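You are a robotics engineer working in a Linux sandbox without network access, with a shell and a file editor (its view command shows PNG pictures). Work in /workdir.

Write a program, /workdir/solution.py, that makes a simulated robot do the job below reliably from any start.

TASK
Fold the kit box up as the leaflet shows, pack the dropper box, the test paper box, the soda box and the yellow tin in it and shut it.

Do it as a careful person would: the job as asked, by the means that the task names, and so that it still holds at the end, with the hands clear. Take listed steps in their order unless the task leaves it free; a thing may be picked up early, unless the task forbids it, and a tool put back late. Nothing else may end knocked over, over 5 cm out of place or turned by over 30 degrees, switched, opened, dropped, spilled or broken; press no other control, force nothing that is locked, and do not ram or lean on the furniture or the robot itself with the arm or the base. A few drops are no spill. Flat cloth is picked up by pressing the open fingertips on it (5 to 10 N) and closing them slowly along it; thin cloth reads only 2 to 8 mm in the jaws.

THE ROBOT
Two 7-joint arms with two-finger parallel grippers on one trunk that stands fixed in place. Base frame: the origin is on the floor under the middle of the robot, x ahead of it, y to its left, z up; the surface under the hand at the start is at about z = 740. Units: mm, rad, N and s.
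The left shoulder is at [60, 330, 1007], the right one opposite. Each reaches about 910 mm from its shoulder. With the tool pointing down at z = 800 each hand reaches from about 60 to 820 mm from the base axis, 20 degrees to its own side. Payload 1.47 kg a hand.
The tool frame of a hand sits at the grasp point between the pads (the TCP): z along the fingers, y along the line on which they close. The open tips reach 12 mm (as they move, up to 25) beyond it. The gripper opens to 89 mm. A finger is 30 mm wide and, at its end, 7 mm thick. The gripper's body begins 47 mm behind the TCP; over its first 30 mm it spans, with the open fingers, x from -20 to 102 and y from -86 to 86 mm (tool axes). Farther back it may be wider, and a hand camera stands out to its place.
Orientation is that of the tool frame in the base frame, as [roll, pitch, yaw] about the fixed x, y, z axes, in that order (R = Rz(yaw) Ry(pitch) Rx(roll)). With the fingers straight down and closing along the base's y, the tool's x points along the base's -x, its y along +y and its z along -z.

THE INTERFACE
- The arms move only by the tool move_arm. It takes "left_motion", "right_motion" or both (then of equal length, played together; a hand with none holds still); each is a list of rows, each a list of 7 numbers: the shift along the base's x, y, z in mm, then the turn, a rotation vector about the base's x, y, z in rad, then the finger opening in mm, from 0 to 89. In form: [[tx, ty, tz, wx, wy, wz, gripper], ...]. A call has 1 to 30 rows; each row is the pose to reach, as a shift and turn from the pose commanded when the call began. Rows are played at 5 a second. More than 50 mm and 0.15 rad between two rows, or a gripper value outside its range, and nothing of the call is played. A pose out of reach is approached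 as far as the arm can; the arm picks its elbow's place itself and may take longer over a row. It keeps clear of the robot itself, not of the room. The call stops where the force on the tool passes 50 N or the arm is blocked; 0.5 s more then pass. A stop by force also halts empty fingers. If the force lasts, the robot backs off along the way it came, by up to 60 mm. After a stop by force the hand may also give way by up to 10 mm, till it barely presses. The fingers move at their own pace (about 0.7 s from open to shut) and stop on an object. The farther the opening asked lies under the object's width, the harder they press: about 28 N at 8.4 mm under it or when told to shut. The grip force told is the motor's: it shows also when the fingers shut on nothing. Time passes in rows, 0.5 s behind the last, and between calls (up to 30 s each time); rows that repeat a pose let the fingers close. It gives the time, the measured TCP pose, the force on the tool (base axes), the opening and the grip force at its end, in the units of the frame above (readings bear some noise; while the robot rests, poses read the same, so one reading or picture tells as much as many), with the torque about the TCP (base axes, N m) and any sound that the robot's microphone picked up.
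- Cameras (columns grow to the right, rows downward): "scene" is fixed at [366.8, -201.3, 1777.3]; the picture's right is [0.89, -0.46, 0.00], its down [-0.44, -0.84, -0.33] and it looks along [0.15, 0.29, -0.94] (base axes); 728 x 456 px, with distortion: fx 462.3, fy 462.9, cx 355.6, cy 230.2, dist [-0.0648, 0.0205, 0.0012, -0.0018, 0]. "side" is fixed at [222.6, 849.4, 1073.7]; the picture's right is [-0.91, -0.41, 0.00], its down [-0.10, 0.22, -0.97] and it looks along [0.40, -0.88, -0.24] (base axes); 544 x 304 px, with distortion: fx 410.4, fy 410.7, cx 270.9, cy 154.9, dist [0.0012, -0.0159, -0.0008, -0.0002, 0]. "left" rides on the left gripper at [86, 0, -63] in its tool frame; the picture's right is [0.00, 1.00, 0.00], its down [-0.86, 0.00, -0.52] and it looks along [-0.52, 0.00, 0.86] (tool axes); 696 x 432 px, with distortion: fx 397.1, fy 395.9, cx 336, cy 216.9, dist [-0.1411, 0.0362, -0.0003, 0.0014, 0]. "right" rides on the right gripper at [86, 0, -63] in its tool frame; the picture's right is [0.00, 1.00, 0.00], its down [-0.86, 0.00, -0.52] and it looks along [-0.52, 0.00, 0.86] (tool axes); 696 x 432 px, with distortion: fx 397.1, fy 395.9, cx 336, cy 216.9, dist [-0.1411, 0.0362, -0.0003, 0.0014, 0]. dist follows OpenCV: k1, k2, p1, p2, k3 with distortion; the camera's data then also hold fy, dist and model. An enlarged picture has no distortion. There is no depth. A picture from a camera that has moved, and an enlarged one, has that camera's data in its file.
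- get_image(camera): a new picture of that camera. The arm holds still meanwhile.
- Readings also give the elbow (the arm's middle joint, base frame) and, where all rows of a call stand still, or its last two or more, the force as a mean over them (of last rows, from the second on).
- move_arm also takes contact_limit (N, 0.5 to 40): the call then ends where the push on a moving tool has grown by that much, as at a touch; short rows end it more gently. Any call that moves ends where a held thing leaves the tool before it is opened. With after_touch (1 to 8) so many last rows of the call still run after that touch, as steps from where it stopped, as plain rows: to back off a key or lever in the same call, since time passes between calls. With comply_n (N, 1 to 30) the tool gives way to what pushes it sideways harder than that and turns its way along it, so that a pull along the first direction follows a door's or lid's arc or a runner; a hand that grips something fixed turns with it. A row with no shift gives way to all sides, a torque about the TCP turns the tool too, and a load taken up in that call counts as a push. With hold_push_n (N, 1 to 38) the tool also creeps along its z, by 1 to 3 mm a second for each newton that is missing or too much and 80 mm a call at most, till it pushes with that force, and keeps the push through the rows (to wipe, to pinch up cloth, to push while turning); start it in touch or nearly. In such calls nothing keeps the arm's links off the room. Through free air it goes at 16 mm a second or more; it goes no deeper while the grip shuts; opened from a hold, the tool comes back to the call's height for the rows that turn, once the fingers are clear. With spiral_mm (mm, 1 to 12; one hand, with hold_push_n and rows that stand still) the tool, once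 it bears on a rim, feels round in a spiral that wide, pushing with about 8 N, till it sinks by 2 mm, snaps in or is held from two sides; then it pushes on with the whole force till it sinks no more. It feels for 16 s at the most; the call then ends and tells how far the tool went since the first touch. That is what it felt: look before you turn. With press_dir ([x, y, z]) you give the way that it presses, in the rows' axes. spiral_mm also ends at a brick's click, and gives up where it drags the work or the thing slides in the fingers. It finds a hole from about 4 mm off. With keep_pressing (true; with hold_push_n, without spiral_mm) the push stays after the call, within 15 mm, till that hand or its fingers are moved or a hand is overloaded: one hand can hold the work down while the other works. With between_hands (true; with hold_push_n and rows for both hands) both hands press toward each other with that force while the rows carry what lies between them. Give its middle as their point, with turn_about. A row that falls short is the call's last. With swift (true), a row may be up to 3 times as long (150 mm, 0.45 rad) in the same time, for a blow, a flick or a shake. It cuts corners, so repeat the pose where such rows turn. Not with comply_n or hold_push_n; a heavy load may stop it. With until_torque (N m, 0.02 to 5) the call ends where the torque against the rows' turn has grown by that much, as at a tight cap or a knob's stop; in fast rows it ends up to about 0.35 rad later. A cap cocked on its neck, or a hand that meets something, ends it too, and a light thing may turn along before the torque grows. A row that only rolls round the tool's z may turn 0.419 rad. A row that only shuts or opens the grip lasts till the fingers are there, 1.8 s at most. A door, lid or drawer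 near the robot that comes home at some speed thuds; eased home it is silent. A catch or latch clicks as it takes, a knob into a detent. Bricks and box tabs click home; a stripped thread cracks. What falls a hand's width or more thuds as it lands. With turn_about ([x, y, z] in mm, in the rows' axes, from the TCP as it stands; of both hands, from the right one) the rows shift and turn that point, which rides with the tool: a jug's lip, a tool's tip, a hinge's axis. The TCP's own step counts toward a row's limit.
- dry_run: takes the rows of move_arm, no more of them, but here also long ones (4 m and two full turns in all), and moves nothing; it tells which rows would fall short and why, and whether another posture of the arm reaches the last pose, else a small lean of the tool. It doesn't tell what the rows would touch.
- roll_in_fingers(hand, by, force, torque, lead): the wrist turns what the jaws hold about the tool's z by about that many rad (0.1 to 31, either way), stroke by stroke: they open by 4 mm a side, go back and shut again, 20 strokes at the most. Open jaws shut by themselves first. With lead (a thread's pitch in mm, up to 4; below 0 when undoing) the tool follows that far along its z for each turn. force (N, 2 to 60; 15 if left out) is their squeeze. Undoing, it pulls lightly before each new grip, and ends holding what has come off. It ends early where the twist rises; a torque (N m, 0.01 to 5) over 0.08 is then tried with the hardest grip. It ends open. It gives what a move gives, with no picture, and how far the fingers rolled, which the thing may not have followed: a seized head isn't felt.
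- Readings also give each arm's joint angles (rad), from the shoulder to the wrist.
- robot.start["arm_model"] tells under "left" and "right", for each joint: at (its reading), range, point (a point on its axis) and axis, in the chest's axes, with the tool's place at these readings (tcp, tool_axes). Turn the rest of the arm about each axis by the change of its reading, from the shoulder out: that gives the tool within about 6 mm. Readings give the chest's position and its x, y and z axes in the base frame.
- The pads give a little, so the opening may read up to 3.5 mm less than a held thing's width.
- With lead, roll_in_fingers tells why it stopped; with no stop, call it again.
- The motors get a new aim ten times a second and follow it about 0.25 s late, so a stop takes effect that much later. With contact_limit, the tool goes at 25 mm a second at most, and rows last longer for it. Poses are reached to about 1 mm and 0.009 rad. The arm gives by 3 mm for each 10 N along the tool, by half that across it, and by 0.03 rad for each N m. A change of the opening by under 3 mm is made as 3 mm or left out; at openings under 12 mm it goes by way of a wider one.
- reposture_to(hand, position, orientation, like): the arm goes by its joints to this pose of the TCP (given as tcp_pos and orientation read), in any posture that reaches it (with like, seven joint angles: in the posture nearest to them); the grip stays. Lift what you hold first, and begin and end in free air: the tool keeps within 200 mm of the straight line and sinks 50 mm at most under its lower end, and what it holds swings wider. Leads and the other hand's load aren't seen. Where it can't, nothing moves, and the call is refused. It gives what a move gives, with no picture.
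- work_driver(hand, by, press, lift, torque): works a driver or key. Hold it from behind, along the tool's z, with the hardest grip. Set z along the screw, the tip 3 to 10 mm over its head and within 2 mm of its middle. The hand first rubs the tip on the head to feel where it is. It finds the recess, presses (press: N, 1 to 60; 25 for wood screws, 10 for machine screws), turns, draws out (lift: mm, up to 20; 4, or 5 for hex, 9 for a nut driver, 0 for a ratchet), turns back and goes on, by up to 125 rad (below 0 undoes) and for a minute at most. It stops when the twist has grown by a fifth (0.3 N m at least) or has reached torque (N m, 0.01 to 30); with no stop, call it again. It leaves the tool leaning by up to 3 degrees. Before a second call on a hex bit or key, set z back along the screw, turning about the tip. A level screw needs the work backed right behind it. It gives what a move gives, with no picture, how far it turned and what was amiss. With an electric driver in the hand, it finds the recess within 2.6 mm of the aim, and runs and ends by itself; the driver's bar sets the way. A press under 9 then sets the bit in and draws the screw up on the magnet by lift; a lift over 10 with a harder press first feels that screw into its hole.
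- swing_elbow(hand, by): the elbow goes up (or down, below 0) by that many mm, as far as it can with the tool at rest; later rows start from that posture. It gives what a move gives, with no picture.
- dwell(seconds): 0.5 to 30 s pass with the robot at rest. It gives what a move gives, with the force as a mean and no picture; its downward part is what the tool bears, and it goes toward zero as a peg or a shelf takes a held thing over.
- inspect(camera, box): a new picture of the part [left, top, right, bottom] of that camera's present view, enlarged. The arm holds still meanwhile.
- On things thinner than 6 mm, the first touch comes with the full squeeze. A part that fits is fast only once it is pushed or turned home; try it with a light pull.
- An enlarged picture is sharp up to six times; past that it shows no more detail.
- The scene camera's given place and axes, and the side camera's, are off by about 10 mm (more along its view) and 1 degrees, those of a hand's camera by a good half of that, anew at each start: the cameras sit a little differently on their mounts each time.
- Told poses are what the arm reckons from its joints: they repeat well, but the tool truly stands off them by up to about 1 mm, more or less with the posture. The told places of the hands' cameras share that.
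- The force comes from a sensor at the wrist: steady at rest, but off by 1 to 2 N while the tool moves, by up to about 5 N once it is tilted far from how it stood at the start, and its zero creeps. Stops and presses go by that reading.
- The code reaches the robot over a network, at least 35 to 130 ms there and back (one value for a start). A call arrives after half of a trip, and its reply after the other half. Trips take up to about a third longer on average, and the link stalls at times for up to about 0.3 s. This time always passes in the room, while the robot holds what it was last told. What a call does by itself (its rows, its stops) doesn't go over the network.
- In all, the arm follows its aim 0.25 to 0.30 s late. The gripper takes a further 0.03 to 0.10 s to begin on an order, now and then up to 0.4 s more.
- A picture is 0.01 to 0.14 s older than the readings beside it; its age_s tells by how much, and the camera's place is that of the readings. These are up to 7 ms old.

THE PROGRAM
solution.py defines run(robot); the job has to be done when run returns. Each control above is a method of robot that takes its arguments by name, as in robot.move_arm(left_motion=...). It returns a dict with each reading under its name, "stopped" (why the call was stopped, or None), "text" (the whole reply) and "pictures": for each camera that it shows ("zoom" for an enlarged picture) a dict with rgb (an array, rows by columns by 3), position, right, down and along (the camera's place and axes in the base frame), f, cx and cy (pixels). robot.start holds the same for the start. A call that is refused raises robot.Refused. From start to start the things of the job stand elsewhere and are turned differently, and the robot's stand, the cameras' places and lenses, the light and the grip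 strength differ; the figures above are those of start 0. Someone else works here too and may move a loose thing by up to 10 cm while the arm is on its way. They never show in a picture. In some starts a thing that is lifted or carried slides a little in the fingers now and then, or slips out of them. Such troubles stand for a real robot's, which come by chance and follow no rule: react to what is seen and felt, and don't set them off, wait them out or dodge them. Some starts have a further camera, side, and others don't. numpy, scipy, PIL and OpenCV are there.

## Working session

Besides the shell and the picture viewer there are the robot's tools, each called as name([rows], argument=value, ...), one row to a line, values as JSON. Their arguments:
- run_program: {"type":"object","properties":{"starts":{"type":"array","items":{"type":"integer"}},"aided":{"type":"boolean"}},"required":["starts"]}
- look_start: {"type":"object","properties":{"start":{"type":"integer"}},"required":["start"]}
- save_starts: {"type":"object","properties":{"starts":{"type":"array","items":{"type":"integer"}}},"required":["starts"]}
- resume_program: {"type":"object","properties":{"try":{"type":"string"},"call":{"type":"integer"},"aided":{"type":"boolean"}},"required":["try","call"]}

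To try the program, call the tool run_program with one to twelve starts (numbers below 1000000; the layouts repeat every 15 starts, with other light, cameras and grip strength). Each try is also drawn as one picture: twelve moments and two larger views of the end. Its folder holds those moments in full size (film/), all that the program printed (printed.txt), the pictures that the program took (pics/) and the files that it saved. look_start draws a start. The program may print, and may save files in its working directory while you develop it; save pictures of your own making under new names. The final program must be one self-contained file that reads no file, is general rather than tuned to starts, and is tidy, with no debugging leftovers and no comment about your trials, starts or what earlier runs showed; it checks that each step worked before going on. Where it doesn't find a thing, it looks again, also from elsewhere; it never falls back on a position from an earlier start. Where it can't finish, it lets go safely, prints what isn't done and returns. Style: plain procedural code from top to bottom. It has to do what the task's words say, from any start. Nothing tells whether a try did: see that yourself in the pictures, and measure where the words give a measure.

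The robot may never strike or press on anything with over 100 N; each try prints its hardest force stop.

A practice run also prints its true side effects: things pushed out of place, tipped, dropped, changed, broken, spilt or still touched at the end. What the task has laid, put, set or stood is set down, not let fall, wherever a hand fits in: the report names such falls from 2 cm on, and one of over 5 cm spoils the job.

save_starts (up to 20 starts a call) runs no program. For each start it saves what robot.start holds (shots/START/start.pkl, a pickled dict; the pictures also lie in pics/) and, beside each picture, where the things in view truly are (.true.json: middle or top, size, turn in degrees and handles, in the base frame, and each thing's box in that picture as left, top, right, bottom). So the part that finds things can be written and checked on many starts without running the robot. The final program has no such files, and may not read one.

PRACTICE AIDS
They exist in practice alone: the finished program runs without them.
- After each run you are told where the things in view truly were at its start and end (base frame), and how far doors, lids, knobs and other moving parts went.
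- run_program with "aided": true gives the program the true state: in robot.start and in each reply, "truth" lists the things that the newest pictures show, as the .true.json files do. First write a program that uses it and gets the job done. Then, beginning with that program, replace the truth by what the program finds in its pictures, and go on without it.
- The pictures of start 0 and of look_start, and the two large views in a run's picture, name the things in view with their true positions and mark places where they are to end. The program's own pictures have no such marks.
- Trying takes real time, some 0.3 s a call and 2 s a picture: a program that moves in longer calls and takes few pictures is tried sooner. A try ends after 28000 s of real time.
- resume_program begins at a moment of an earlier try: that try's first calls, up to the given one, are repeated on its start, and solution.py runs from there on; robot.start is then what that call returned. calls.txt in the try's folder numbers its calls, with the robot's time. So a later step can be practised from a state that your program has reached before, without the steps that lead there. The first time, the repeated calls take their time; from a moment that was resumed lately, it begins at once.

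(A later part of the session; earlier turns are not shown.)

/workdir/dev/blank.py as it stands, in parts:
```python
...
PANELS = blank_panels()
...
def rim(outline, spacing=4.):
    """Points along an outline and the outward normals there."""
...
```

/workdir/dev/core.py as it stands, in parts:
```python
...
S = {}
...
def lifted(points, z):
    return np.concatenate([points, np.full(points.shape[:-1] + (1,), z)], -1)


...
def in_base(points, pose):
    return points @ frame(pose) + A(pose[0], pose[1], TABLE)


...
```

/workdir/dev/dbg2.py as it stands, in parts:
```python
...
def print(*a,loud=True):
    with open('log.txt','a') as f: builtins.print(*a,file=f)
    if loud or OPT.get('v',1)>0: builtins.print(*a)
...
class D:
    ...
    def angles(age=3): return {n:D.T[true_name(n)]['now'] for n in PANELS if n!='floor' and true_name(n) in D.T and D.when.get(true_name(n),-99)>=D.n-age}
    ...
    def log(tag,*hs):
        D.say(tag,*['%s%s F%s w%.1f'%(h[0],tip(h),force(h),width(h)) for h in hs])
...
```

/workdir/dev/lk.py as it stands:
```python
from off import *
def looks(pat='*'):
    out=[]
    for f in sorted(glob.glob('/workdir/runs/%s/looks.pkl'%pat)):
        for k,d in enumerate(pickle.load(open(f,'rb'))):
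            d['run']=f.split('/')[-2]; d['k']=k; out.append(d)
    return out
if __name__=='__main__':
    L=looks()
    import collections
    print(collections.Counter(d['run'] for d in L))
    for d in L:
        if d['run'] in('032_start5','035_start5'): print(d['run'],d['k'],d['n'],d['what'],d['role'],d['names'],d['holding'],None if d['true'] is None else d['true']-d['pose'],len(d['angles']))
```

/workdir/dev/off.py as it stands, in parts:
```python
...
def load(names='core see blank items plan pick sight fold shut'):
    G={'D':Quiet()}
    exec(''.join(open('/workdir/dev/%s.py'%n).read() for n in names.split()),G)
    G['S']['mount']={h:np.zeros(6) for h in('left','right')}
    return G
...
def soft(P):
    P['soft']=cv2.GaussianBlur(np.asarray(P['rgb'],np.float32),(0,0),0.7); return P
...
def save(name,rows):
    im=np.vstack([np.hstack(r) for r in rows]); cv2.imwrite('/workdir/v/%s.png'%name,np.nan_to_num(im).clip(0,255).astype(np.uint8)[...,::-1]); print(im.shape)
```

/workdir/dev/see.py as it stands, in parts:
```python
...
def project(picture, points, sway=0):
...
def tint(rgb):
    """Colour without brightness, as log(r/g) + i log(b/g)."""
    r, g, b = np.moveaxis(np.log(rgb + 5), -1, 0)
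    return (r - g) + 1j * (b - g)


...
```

```bash
cd /workdir/dev; cat > ov.py <<'EOF'
from lk import *
G=load(); S=G['S']; globals().update({k:v for k,v in G.items() if not k.startswith('__')})
def placed(name,angles):
    parent,hinge,d,_=PANELS[name]
    if parent is None: return np.eye(3),np.zeros(3)
    R,t=placed(parent,angles)
    turn=Rotation.from_rotvec(np.cross(d,(0,0,1))*np.radians(angles[name])).as_matrix()
    return R@turn,R@(hinge-turn@hinge)+t
def use(d):
    S.update(mount=d['mount'],white=d['white'],mirror=d['mirror'],pose=d['pose'].copy(),angle=dict(d['guess']),holding=d['holding'])
    return soft(d['picture'])
def overlay(P,pose,ang,k=2,gain=1):
    im=cv2.resize(np.clip(np.asarray(P['rgb'],float)*gain,0,255).astype(np.uint8),None,fx=k,fy=k,interpolation=cv2.INTER_CUBIC)
    for n in PANELS:
        R,t=placed(n,ang)
        pts,_=rim(PANELS[n][3],5)
        for z,c in((0,(255,0,0)),(3,(0,255,0))):
            px=project(P,in_base(lifted(pts,z)@R.T+t,pose))
            for x,y in (px+0.5)*k-0.5:
                if 0<=x<im.shape[1] and 0<=y<im.shape[0]: cv2.circle(im,(int(round(x)),int(round(y))),1,c,-1) if k>1.5 else im.__setitem__((min(int(round(y)),im.shape[0]-1),min(int(round(x)),im.shape[1]-1)),c)
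    return im
if __name__=='__main__':
    L=looks(sys.argv[1]); ims=[]
    for k in sys.argv[3:]:
        d=L[int(k)]; P=use(d); ang={**d['guess'],**d['angles']}
        print(k,d['what'],d['role'],{n:round(a) for n,a in d['angles'].items()})
        ims.append(overlay(P,d['true'],ang,k=float(sys.argv[2])))
    if len(ims)%2: ims.append(ims[-1]*0)
    save('out',[ims[i:i+2] for i in range(0,len(ims),2)])
EOF
python3 ov.py 032_start5 1.4 2 7 12 16 18 22
```

```text
2 folding a side F {'front wall': 0, 'wall top': 0, 'inner wall': 0, 'back wall': 0, 'lid': 0, ('side', 1): 80, ('front ear', 1): -1, ('back ear', 1): -1, ('side', -1): 0, ('back ear', -1): 0}
7 folding a back ear L {'front wall': 0, 'wall top': 0, 'inner wall': 0, 'back wall': 0, ('side', 1): 80, ('front ear', 1): -1, ('back ear', 1): -1, ('side', -1): 72, ('front ear', -1): 0, ('back ear', -1): 86}
12 folding a front ear F {'front wall': 0, 'wall top': 0, 'inner wall': 0, 'back wall': 0, ('side', 1): 77, ('front ear', 1): -1, ('back ear', 1): 84, ('side', -1): 74, ('front ear', -1): 86, ('back ear', -1): 86}
16 raising the front wall F {'front wall': 41, 'wall top': 35, 'inner wall': 1, 'back wall': 0, ('side', 1): 77, ('front ear', 1): 86, ('back ear', 1): 84, ('side', -1): 74, ('front ear', -1): 86, ('back ear', -1): 86}
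18 locking the front wall F {'front wall': 90, 'wall top': 73, 'inner wall': 106, 'back wall': 0, ('side', 1): 88, ('front ear', 1): 90, ('back ear', 1): 84, ('side', -1): 88, ('front ear', -1): 90, ('back ear', -1): 86}
22 folding a wing L {'wall top': 88, 'inner wall': 91, 'back wall': 0, 'lid': 0, 'flap': 0, ('side', 1): 89, ('back ear', 1): 84, ('wing', 1): 90, ('side', -1): 89, ('back ear', -1): 86, ('wing', -1): 0}
(1815, 1948, 3)
```

View /workdir/v/out.png

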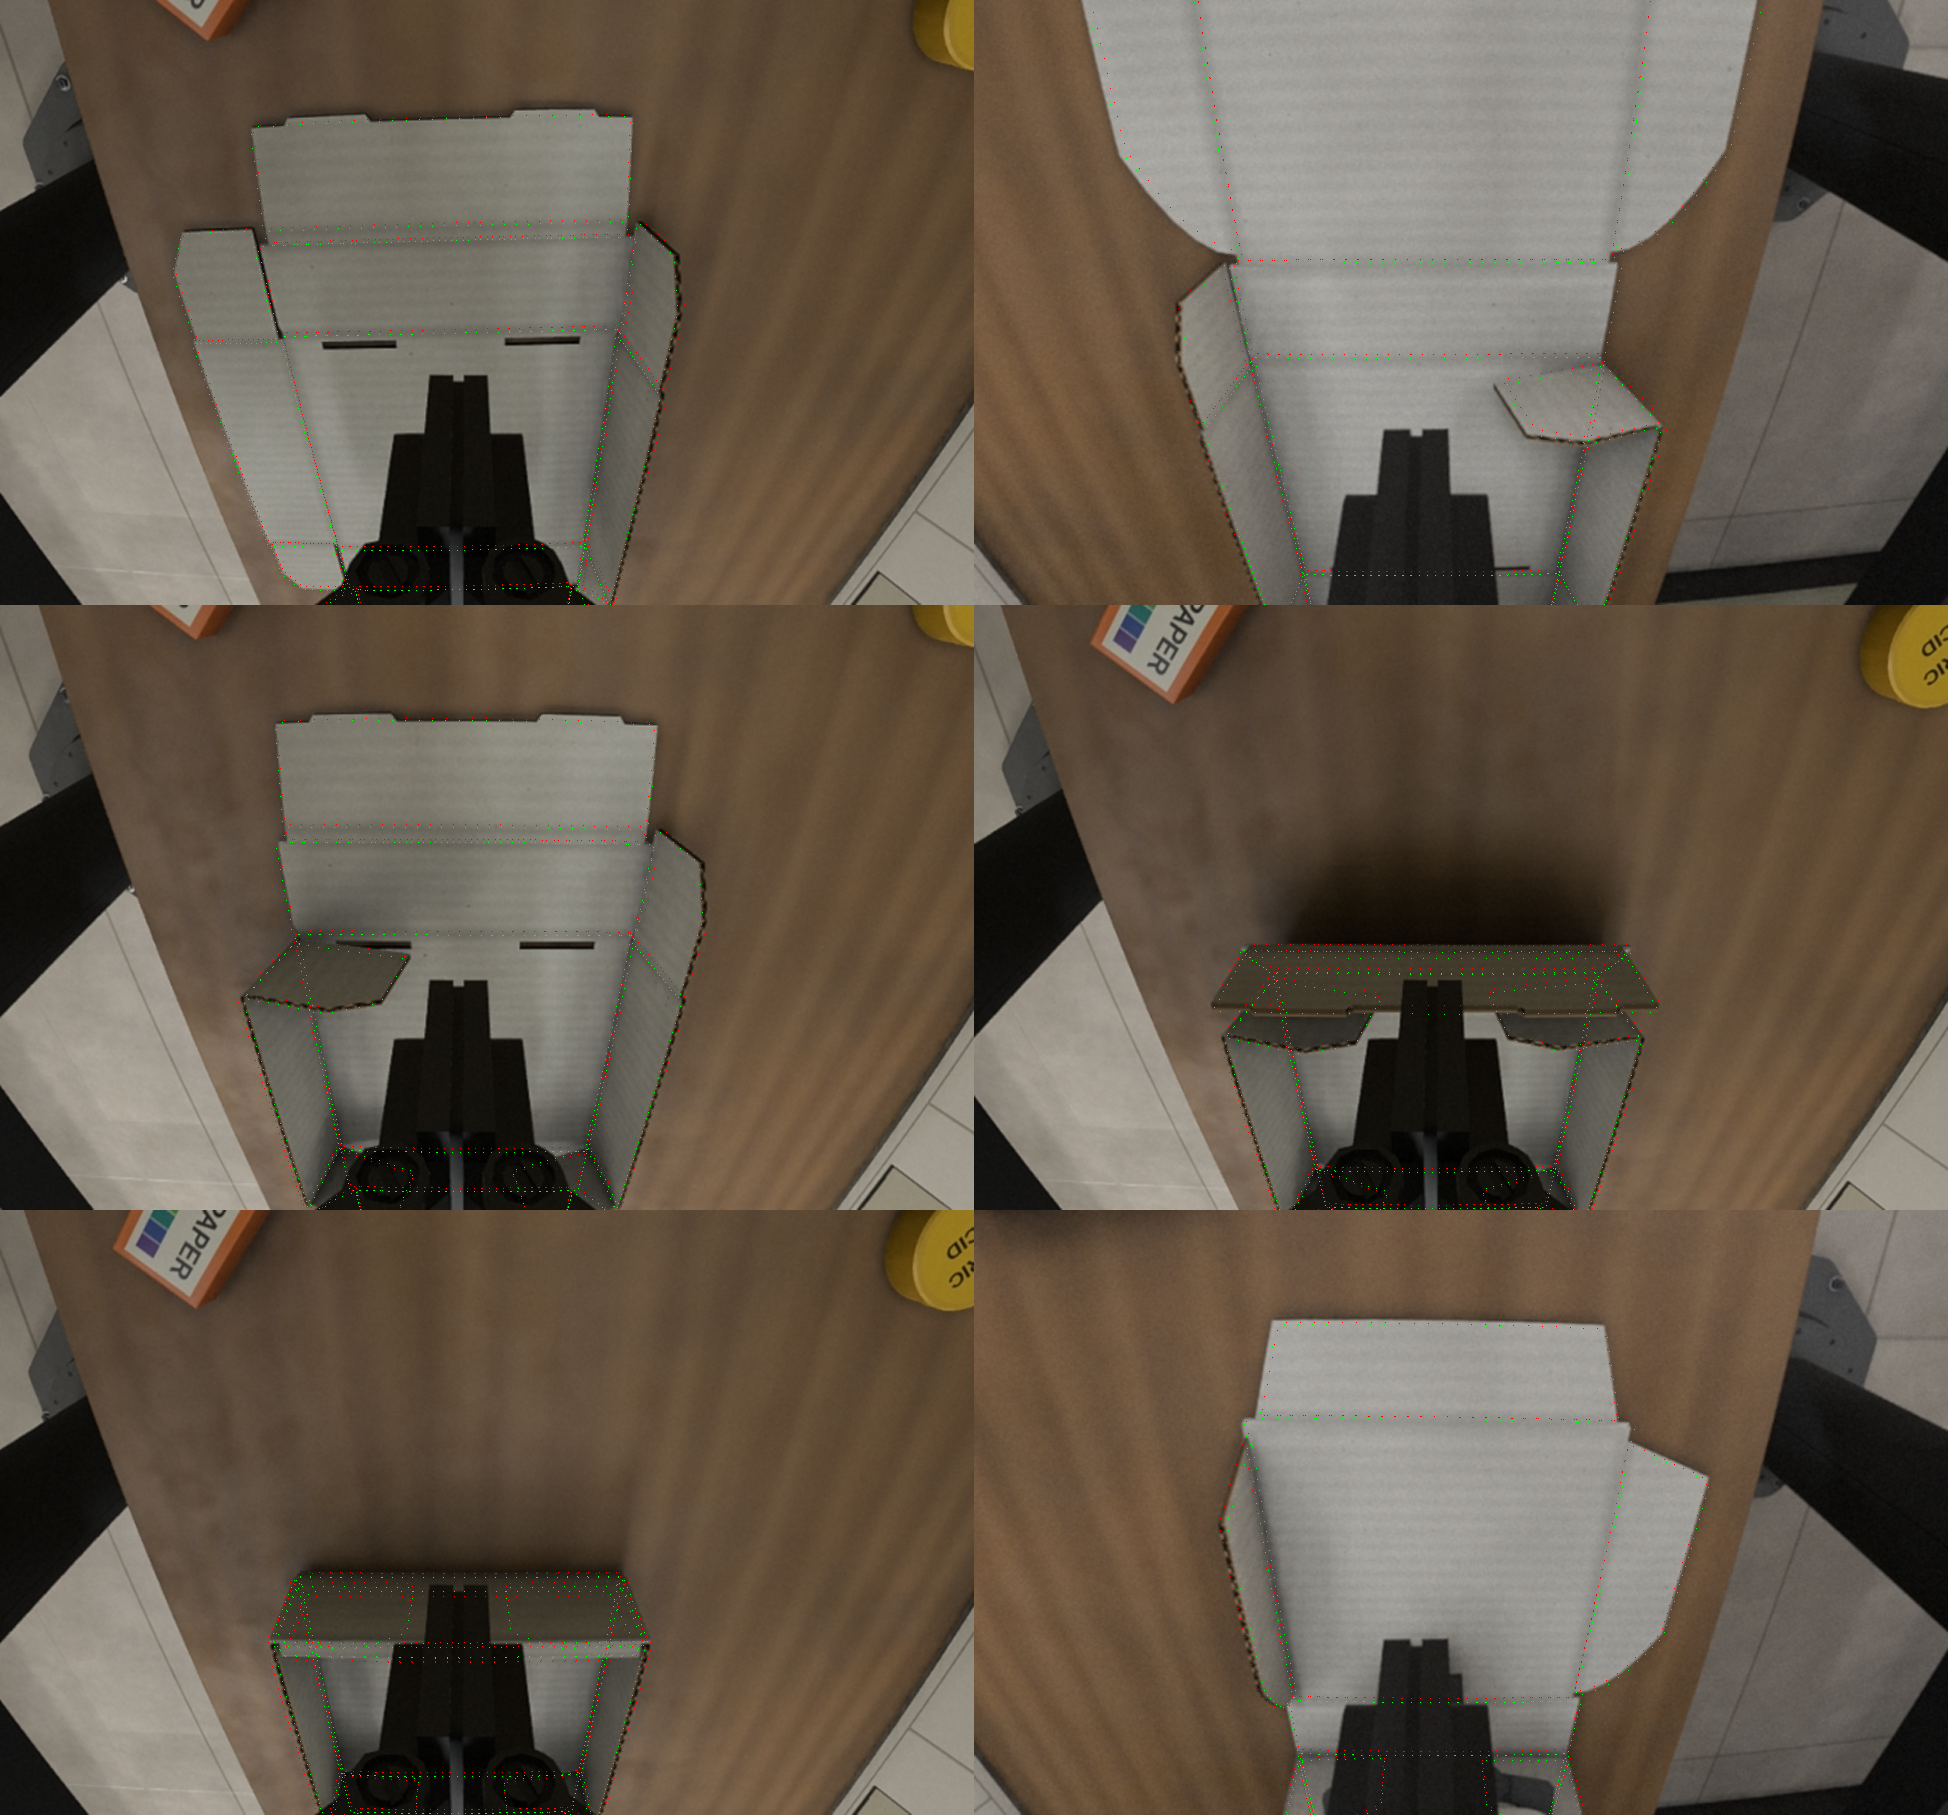

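```bash
cd /workdir/runs; for d in 03[1-9]*; do echo $d $(stat -c %y $d | cut -c12-19) $(tail -1 $d/calls.txt | cut -c1-60); done; ls 036_start6; tail -3 036_start6/log.txt
```

```text
031_start12 13:45:35 13 23.0 s get_image
031_start2 13:45:22 13 21.9 s get_image
031_start3 13:45:25 12 19.1 s get_image
031_start4 13:45:26 13 21.9 s get_image
032_start5 15:54:03 1868 2489.4 s get_image
033_start5 16:13:55 349 616.6 s get_image
034_start5 16:17:32 381 682.5 s get_image
035_start5 16:27:55 446 797.9 s get_image
036_start3 16:43:22 232 439.4 s get_image
036_start4 16:35:44 96 192.4 s get_image
036_start6 16:56:37 451 865.2 s get_image
037_start3 17:20:10 232 442.1 s get_image
038_start2 17:46:40 295 549.6 s get_image
038_start4 17:46:57 314 573.7 s get_image
039_start4 18:07:40 266 448.1 s get_image
calls.txt
chart.png
errs.pkl
film
film.png
log.txt
looks.pkl
pics
printed.txt
solution.py
state_1.pkl
state_10.pkl
state_11.pkl
state_12.pkl
state_13.pkl
state_14.pkl
state_15.pkl
state_16.pkl
state_2.pkl
state_3.pkl
state_4.pkl
state_5.pkl
state_6.pkl
state_7.pkl
state_8.pkl
state_9.pkl
packing the yellow tin: the yellow tin is not in the jaws
Not done: packing the yellow tin did not work.
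   #451 end [563.  72. 178.] 
```

```bash
cd /workdir/dev; python3 - <<'EOF'
from ov import *
L=looks('035_start5'); ims=[]
for k in (0,6,7,8):
    d=L[k]; P=use(d); ang={**d['guess'],**d['angles']}; print({n:round(a) for n,a in d['angles'].items()})
    ims.append(overlay(P,d['true'],ang,k=1.2))
L=looks('038_start2')
for k in (2,4,16,19):
    d=L[k]; P=use(d); ang={**d['guess'],**d['angles']}; print({n:round(a) for n,a in d['angles'].items()})
    ims.append(overlay(P,d['true'],ang,k=1.2))
save('out',[ims[i:i+2] for i in range(0,len(ims),2)])
EOF
```

```text
{'front wall': 89, 'wall top': 92, 'inner wall': 87, 'back wall': 39, 'lid': 0, ('side', 1): 89, ('back ear', 1): 85, ('side', -1): 89, ('back ear', -1): 86, ('wing', -1): 88}
{'front wall': 89, 'wall top': 92, 'inner wall': 87, 'back wall': 39, 'flap': 50, ('side', 1): 89, ('back ear', 1): 85, ('side', -1): 89, ('back ear', -1): 86}
{'front wall': 89, 'wall top': 92, 'inner wall': 87, 'lid': 0, 'flap': 50, ('side', 1): 89, ('wing', 1): 89, ('side', -1): 89, ('front ear', -1): 90, ('back ear', -1): 86, ('wing', -1): 88}
{'front wall': 89, 'wall top': 92, 'inner wall': 87, 'back wall': 88, 'lid': 94, 'flap': 85, ('back ear', 1): 89, ('side', -1): 90, ('front ear', -1): 90, ('back ear', -1): 89, ('wing', -1): 88}
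{'front wall': 0, 'wall top': 0, 'inner wall': 0, 'back wall': 0, 'lid': 0, ('side', 1): 80, ('front ear', 1): -1, ('back ear', 1): -1, ('side', -1): 0, ('back ear', -1): 0}
{'front wall': 0, 'wall top': 0, 'inner wall': 0, 'back wall': 0, ('side', 1): 80, ('front ear', 1): -1, ('back ear', 1): -1, ('side', -1): 80, ('front ear', -1): -1, ('back ear', -1): -1}
{'front wall': 44, 'wall top': 9, 'inner wall': 22, 'back wall': 0, ('side', 1): 77, ('front ear', 1): 85, ('back ear', 1): 85, ('side', -1): 77, ('front ear', -1): 87, ('back ear', -1): 86}
{'front wall': 52, 'wall top': 29, 'inner wall': 70, 'back wall': 0, ('side', 1): 80, ('front ear', 1): 85, ('back ear', 1): 85, ('side', -1): 81, ('front ear', -1): 87, ('back ear', -1): 86}
(2072, 1670, 3)
```

View /workdir/v/out.png

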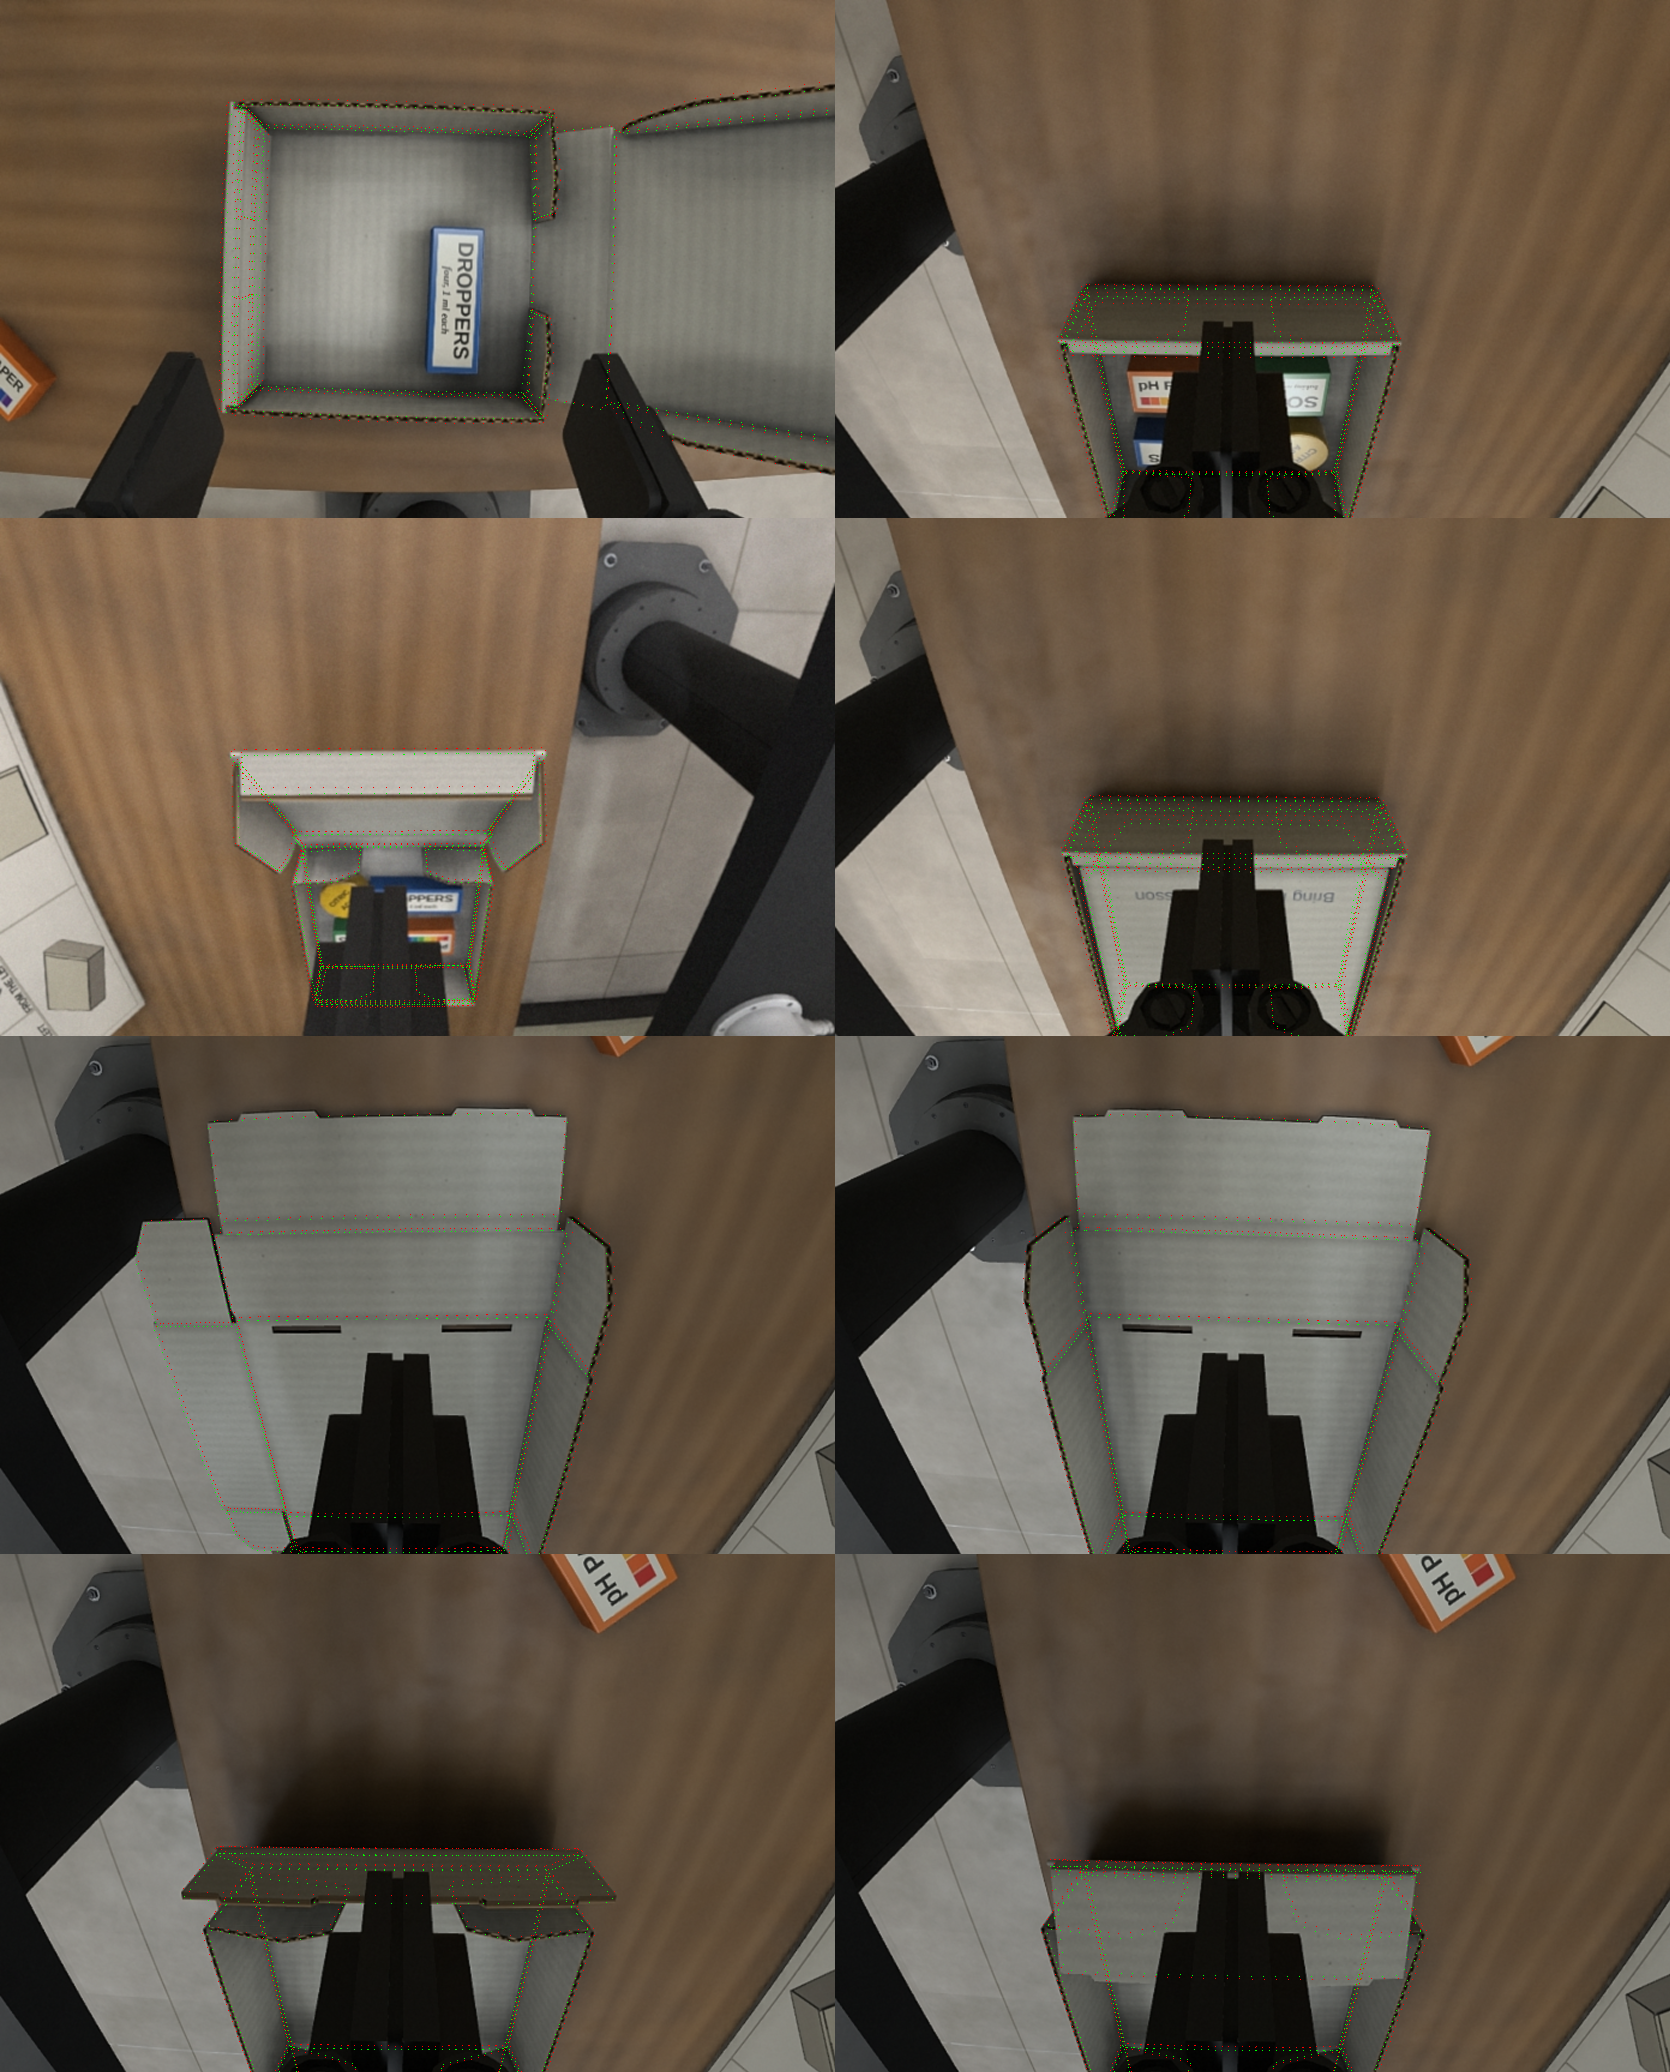

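```bash
cd /workdir/dev; python3 - <<'EOF'
from ov import *
ims=[]
for run,k in (('035_start5',8),('038_start2',16),('032_start5',16),('038_start4',18),('036_start6',30),('036_start3',16)):
    d=looks(run)[k]; P=use(d)
    col=tint(P['soft'])-S['white'][P['hand']]
    l=np.log(P['soft'][...,1:].mean(-1)+12); w=col.real-col.imag
    g=lambda a:np.dstack([a]*3)
    ims.append([np.asarray(P['rgb'])*1.0,g(w*300+60),g((l-w-np.percentile(l,95))*100+240)])
save('out',[[cv2.resize(i,None,fx=.8,fy=.8,interpolation=cv2.INTER_AREA) for i in r] for r in ims])
EOF
```

```text
(2076, 1671, 3)
```

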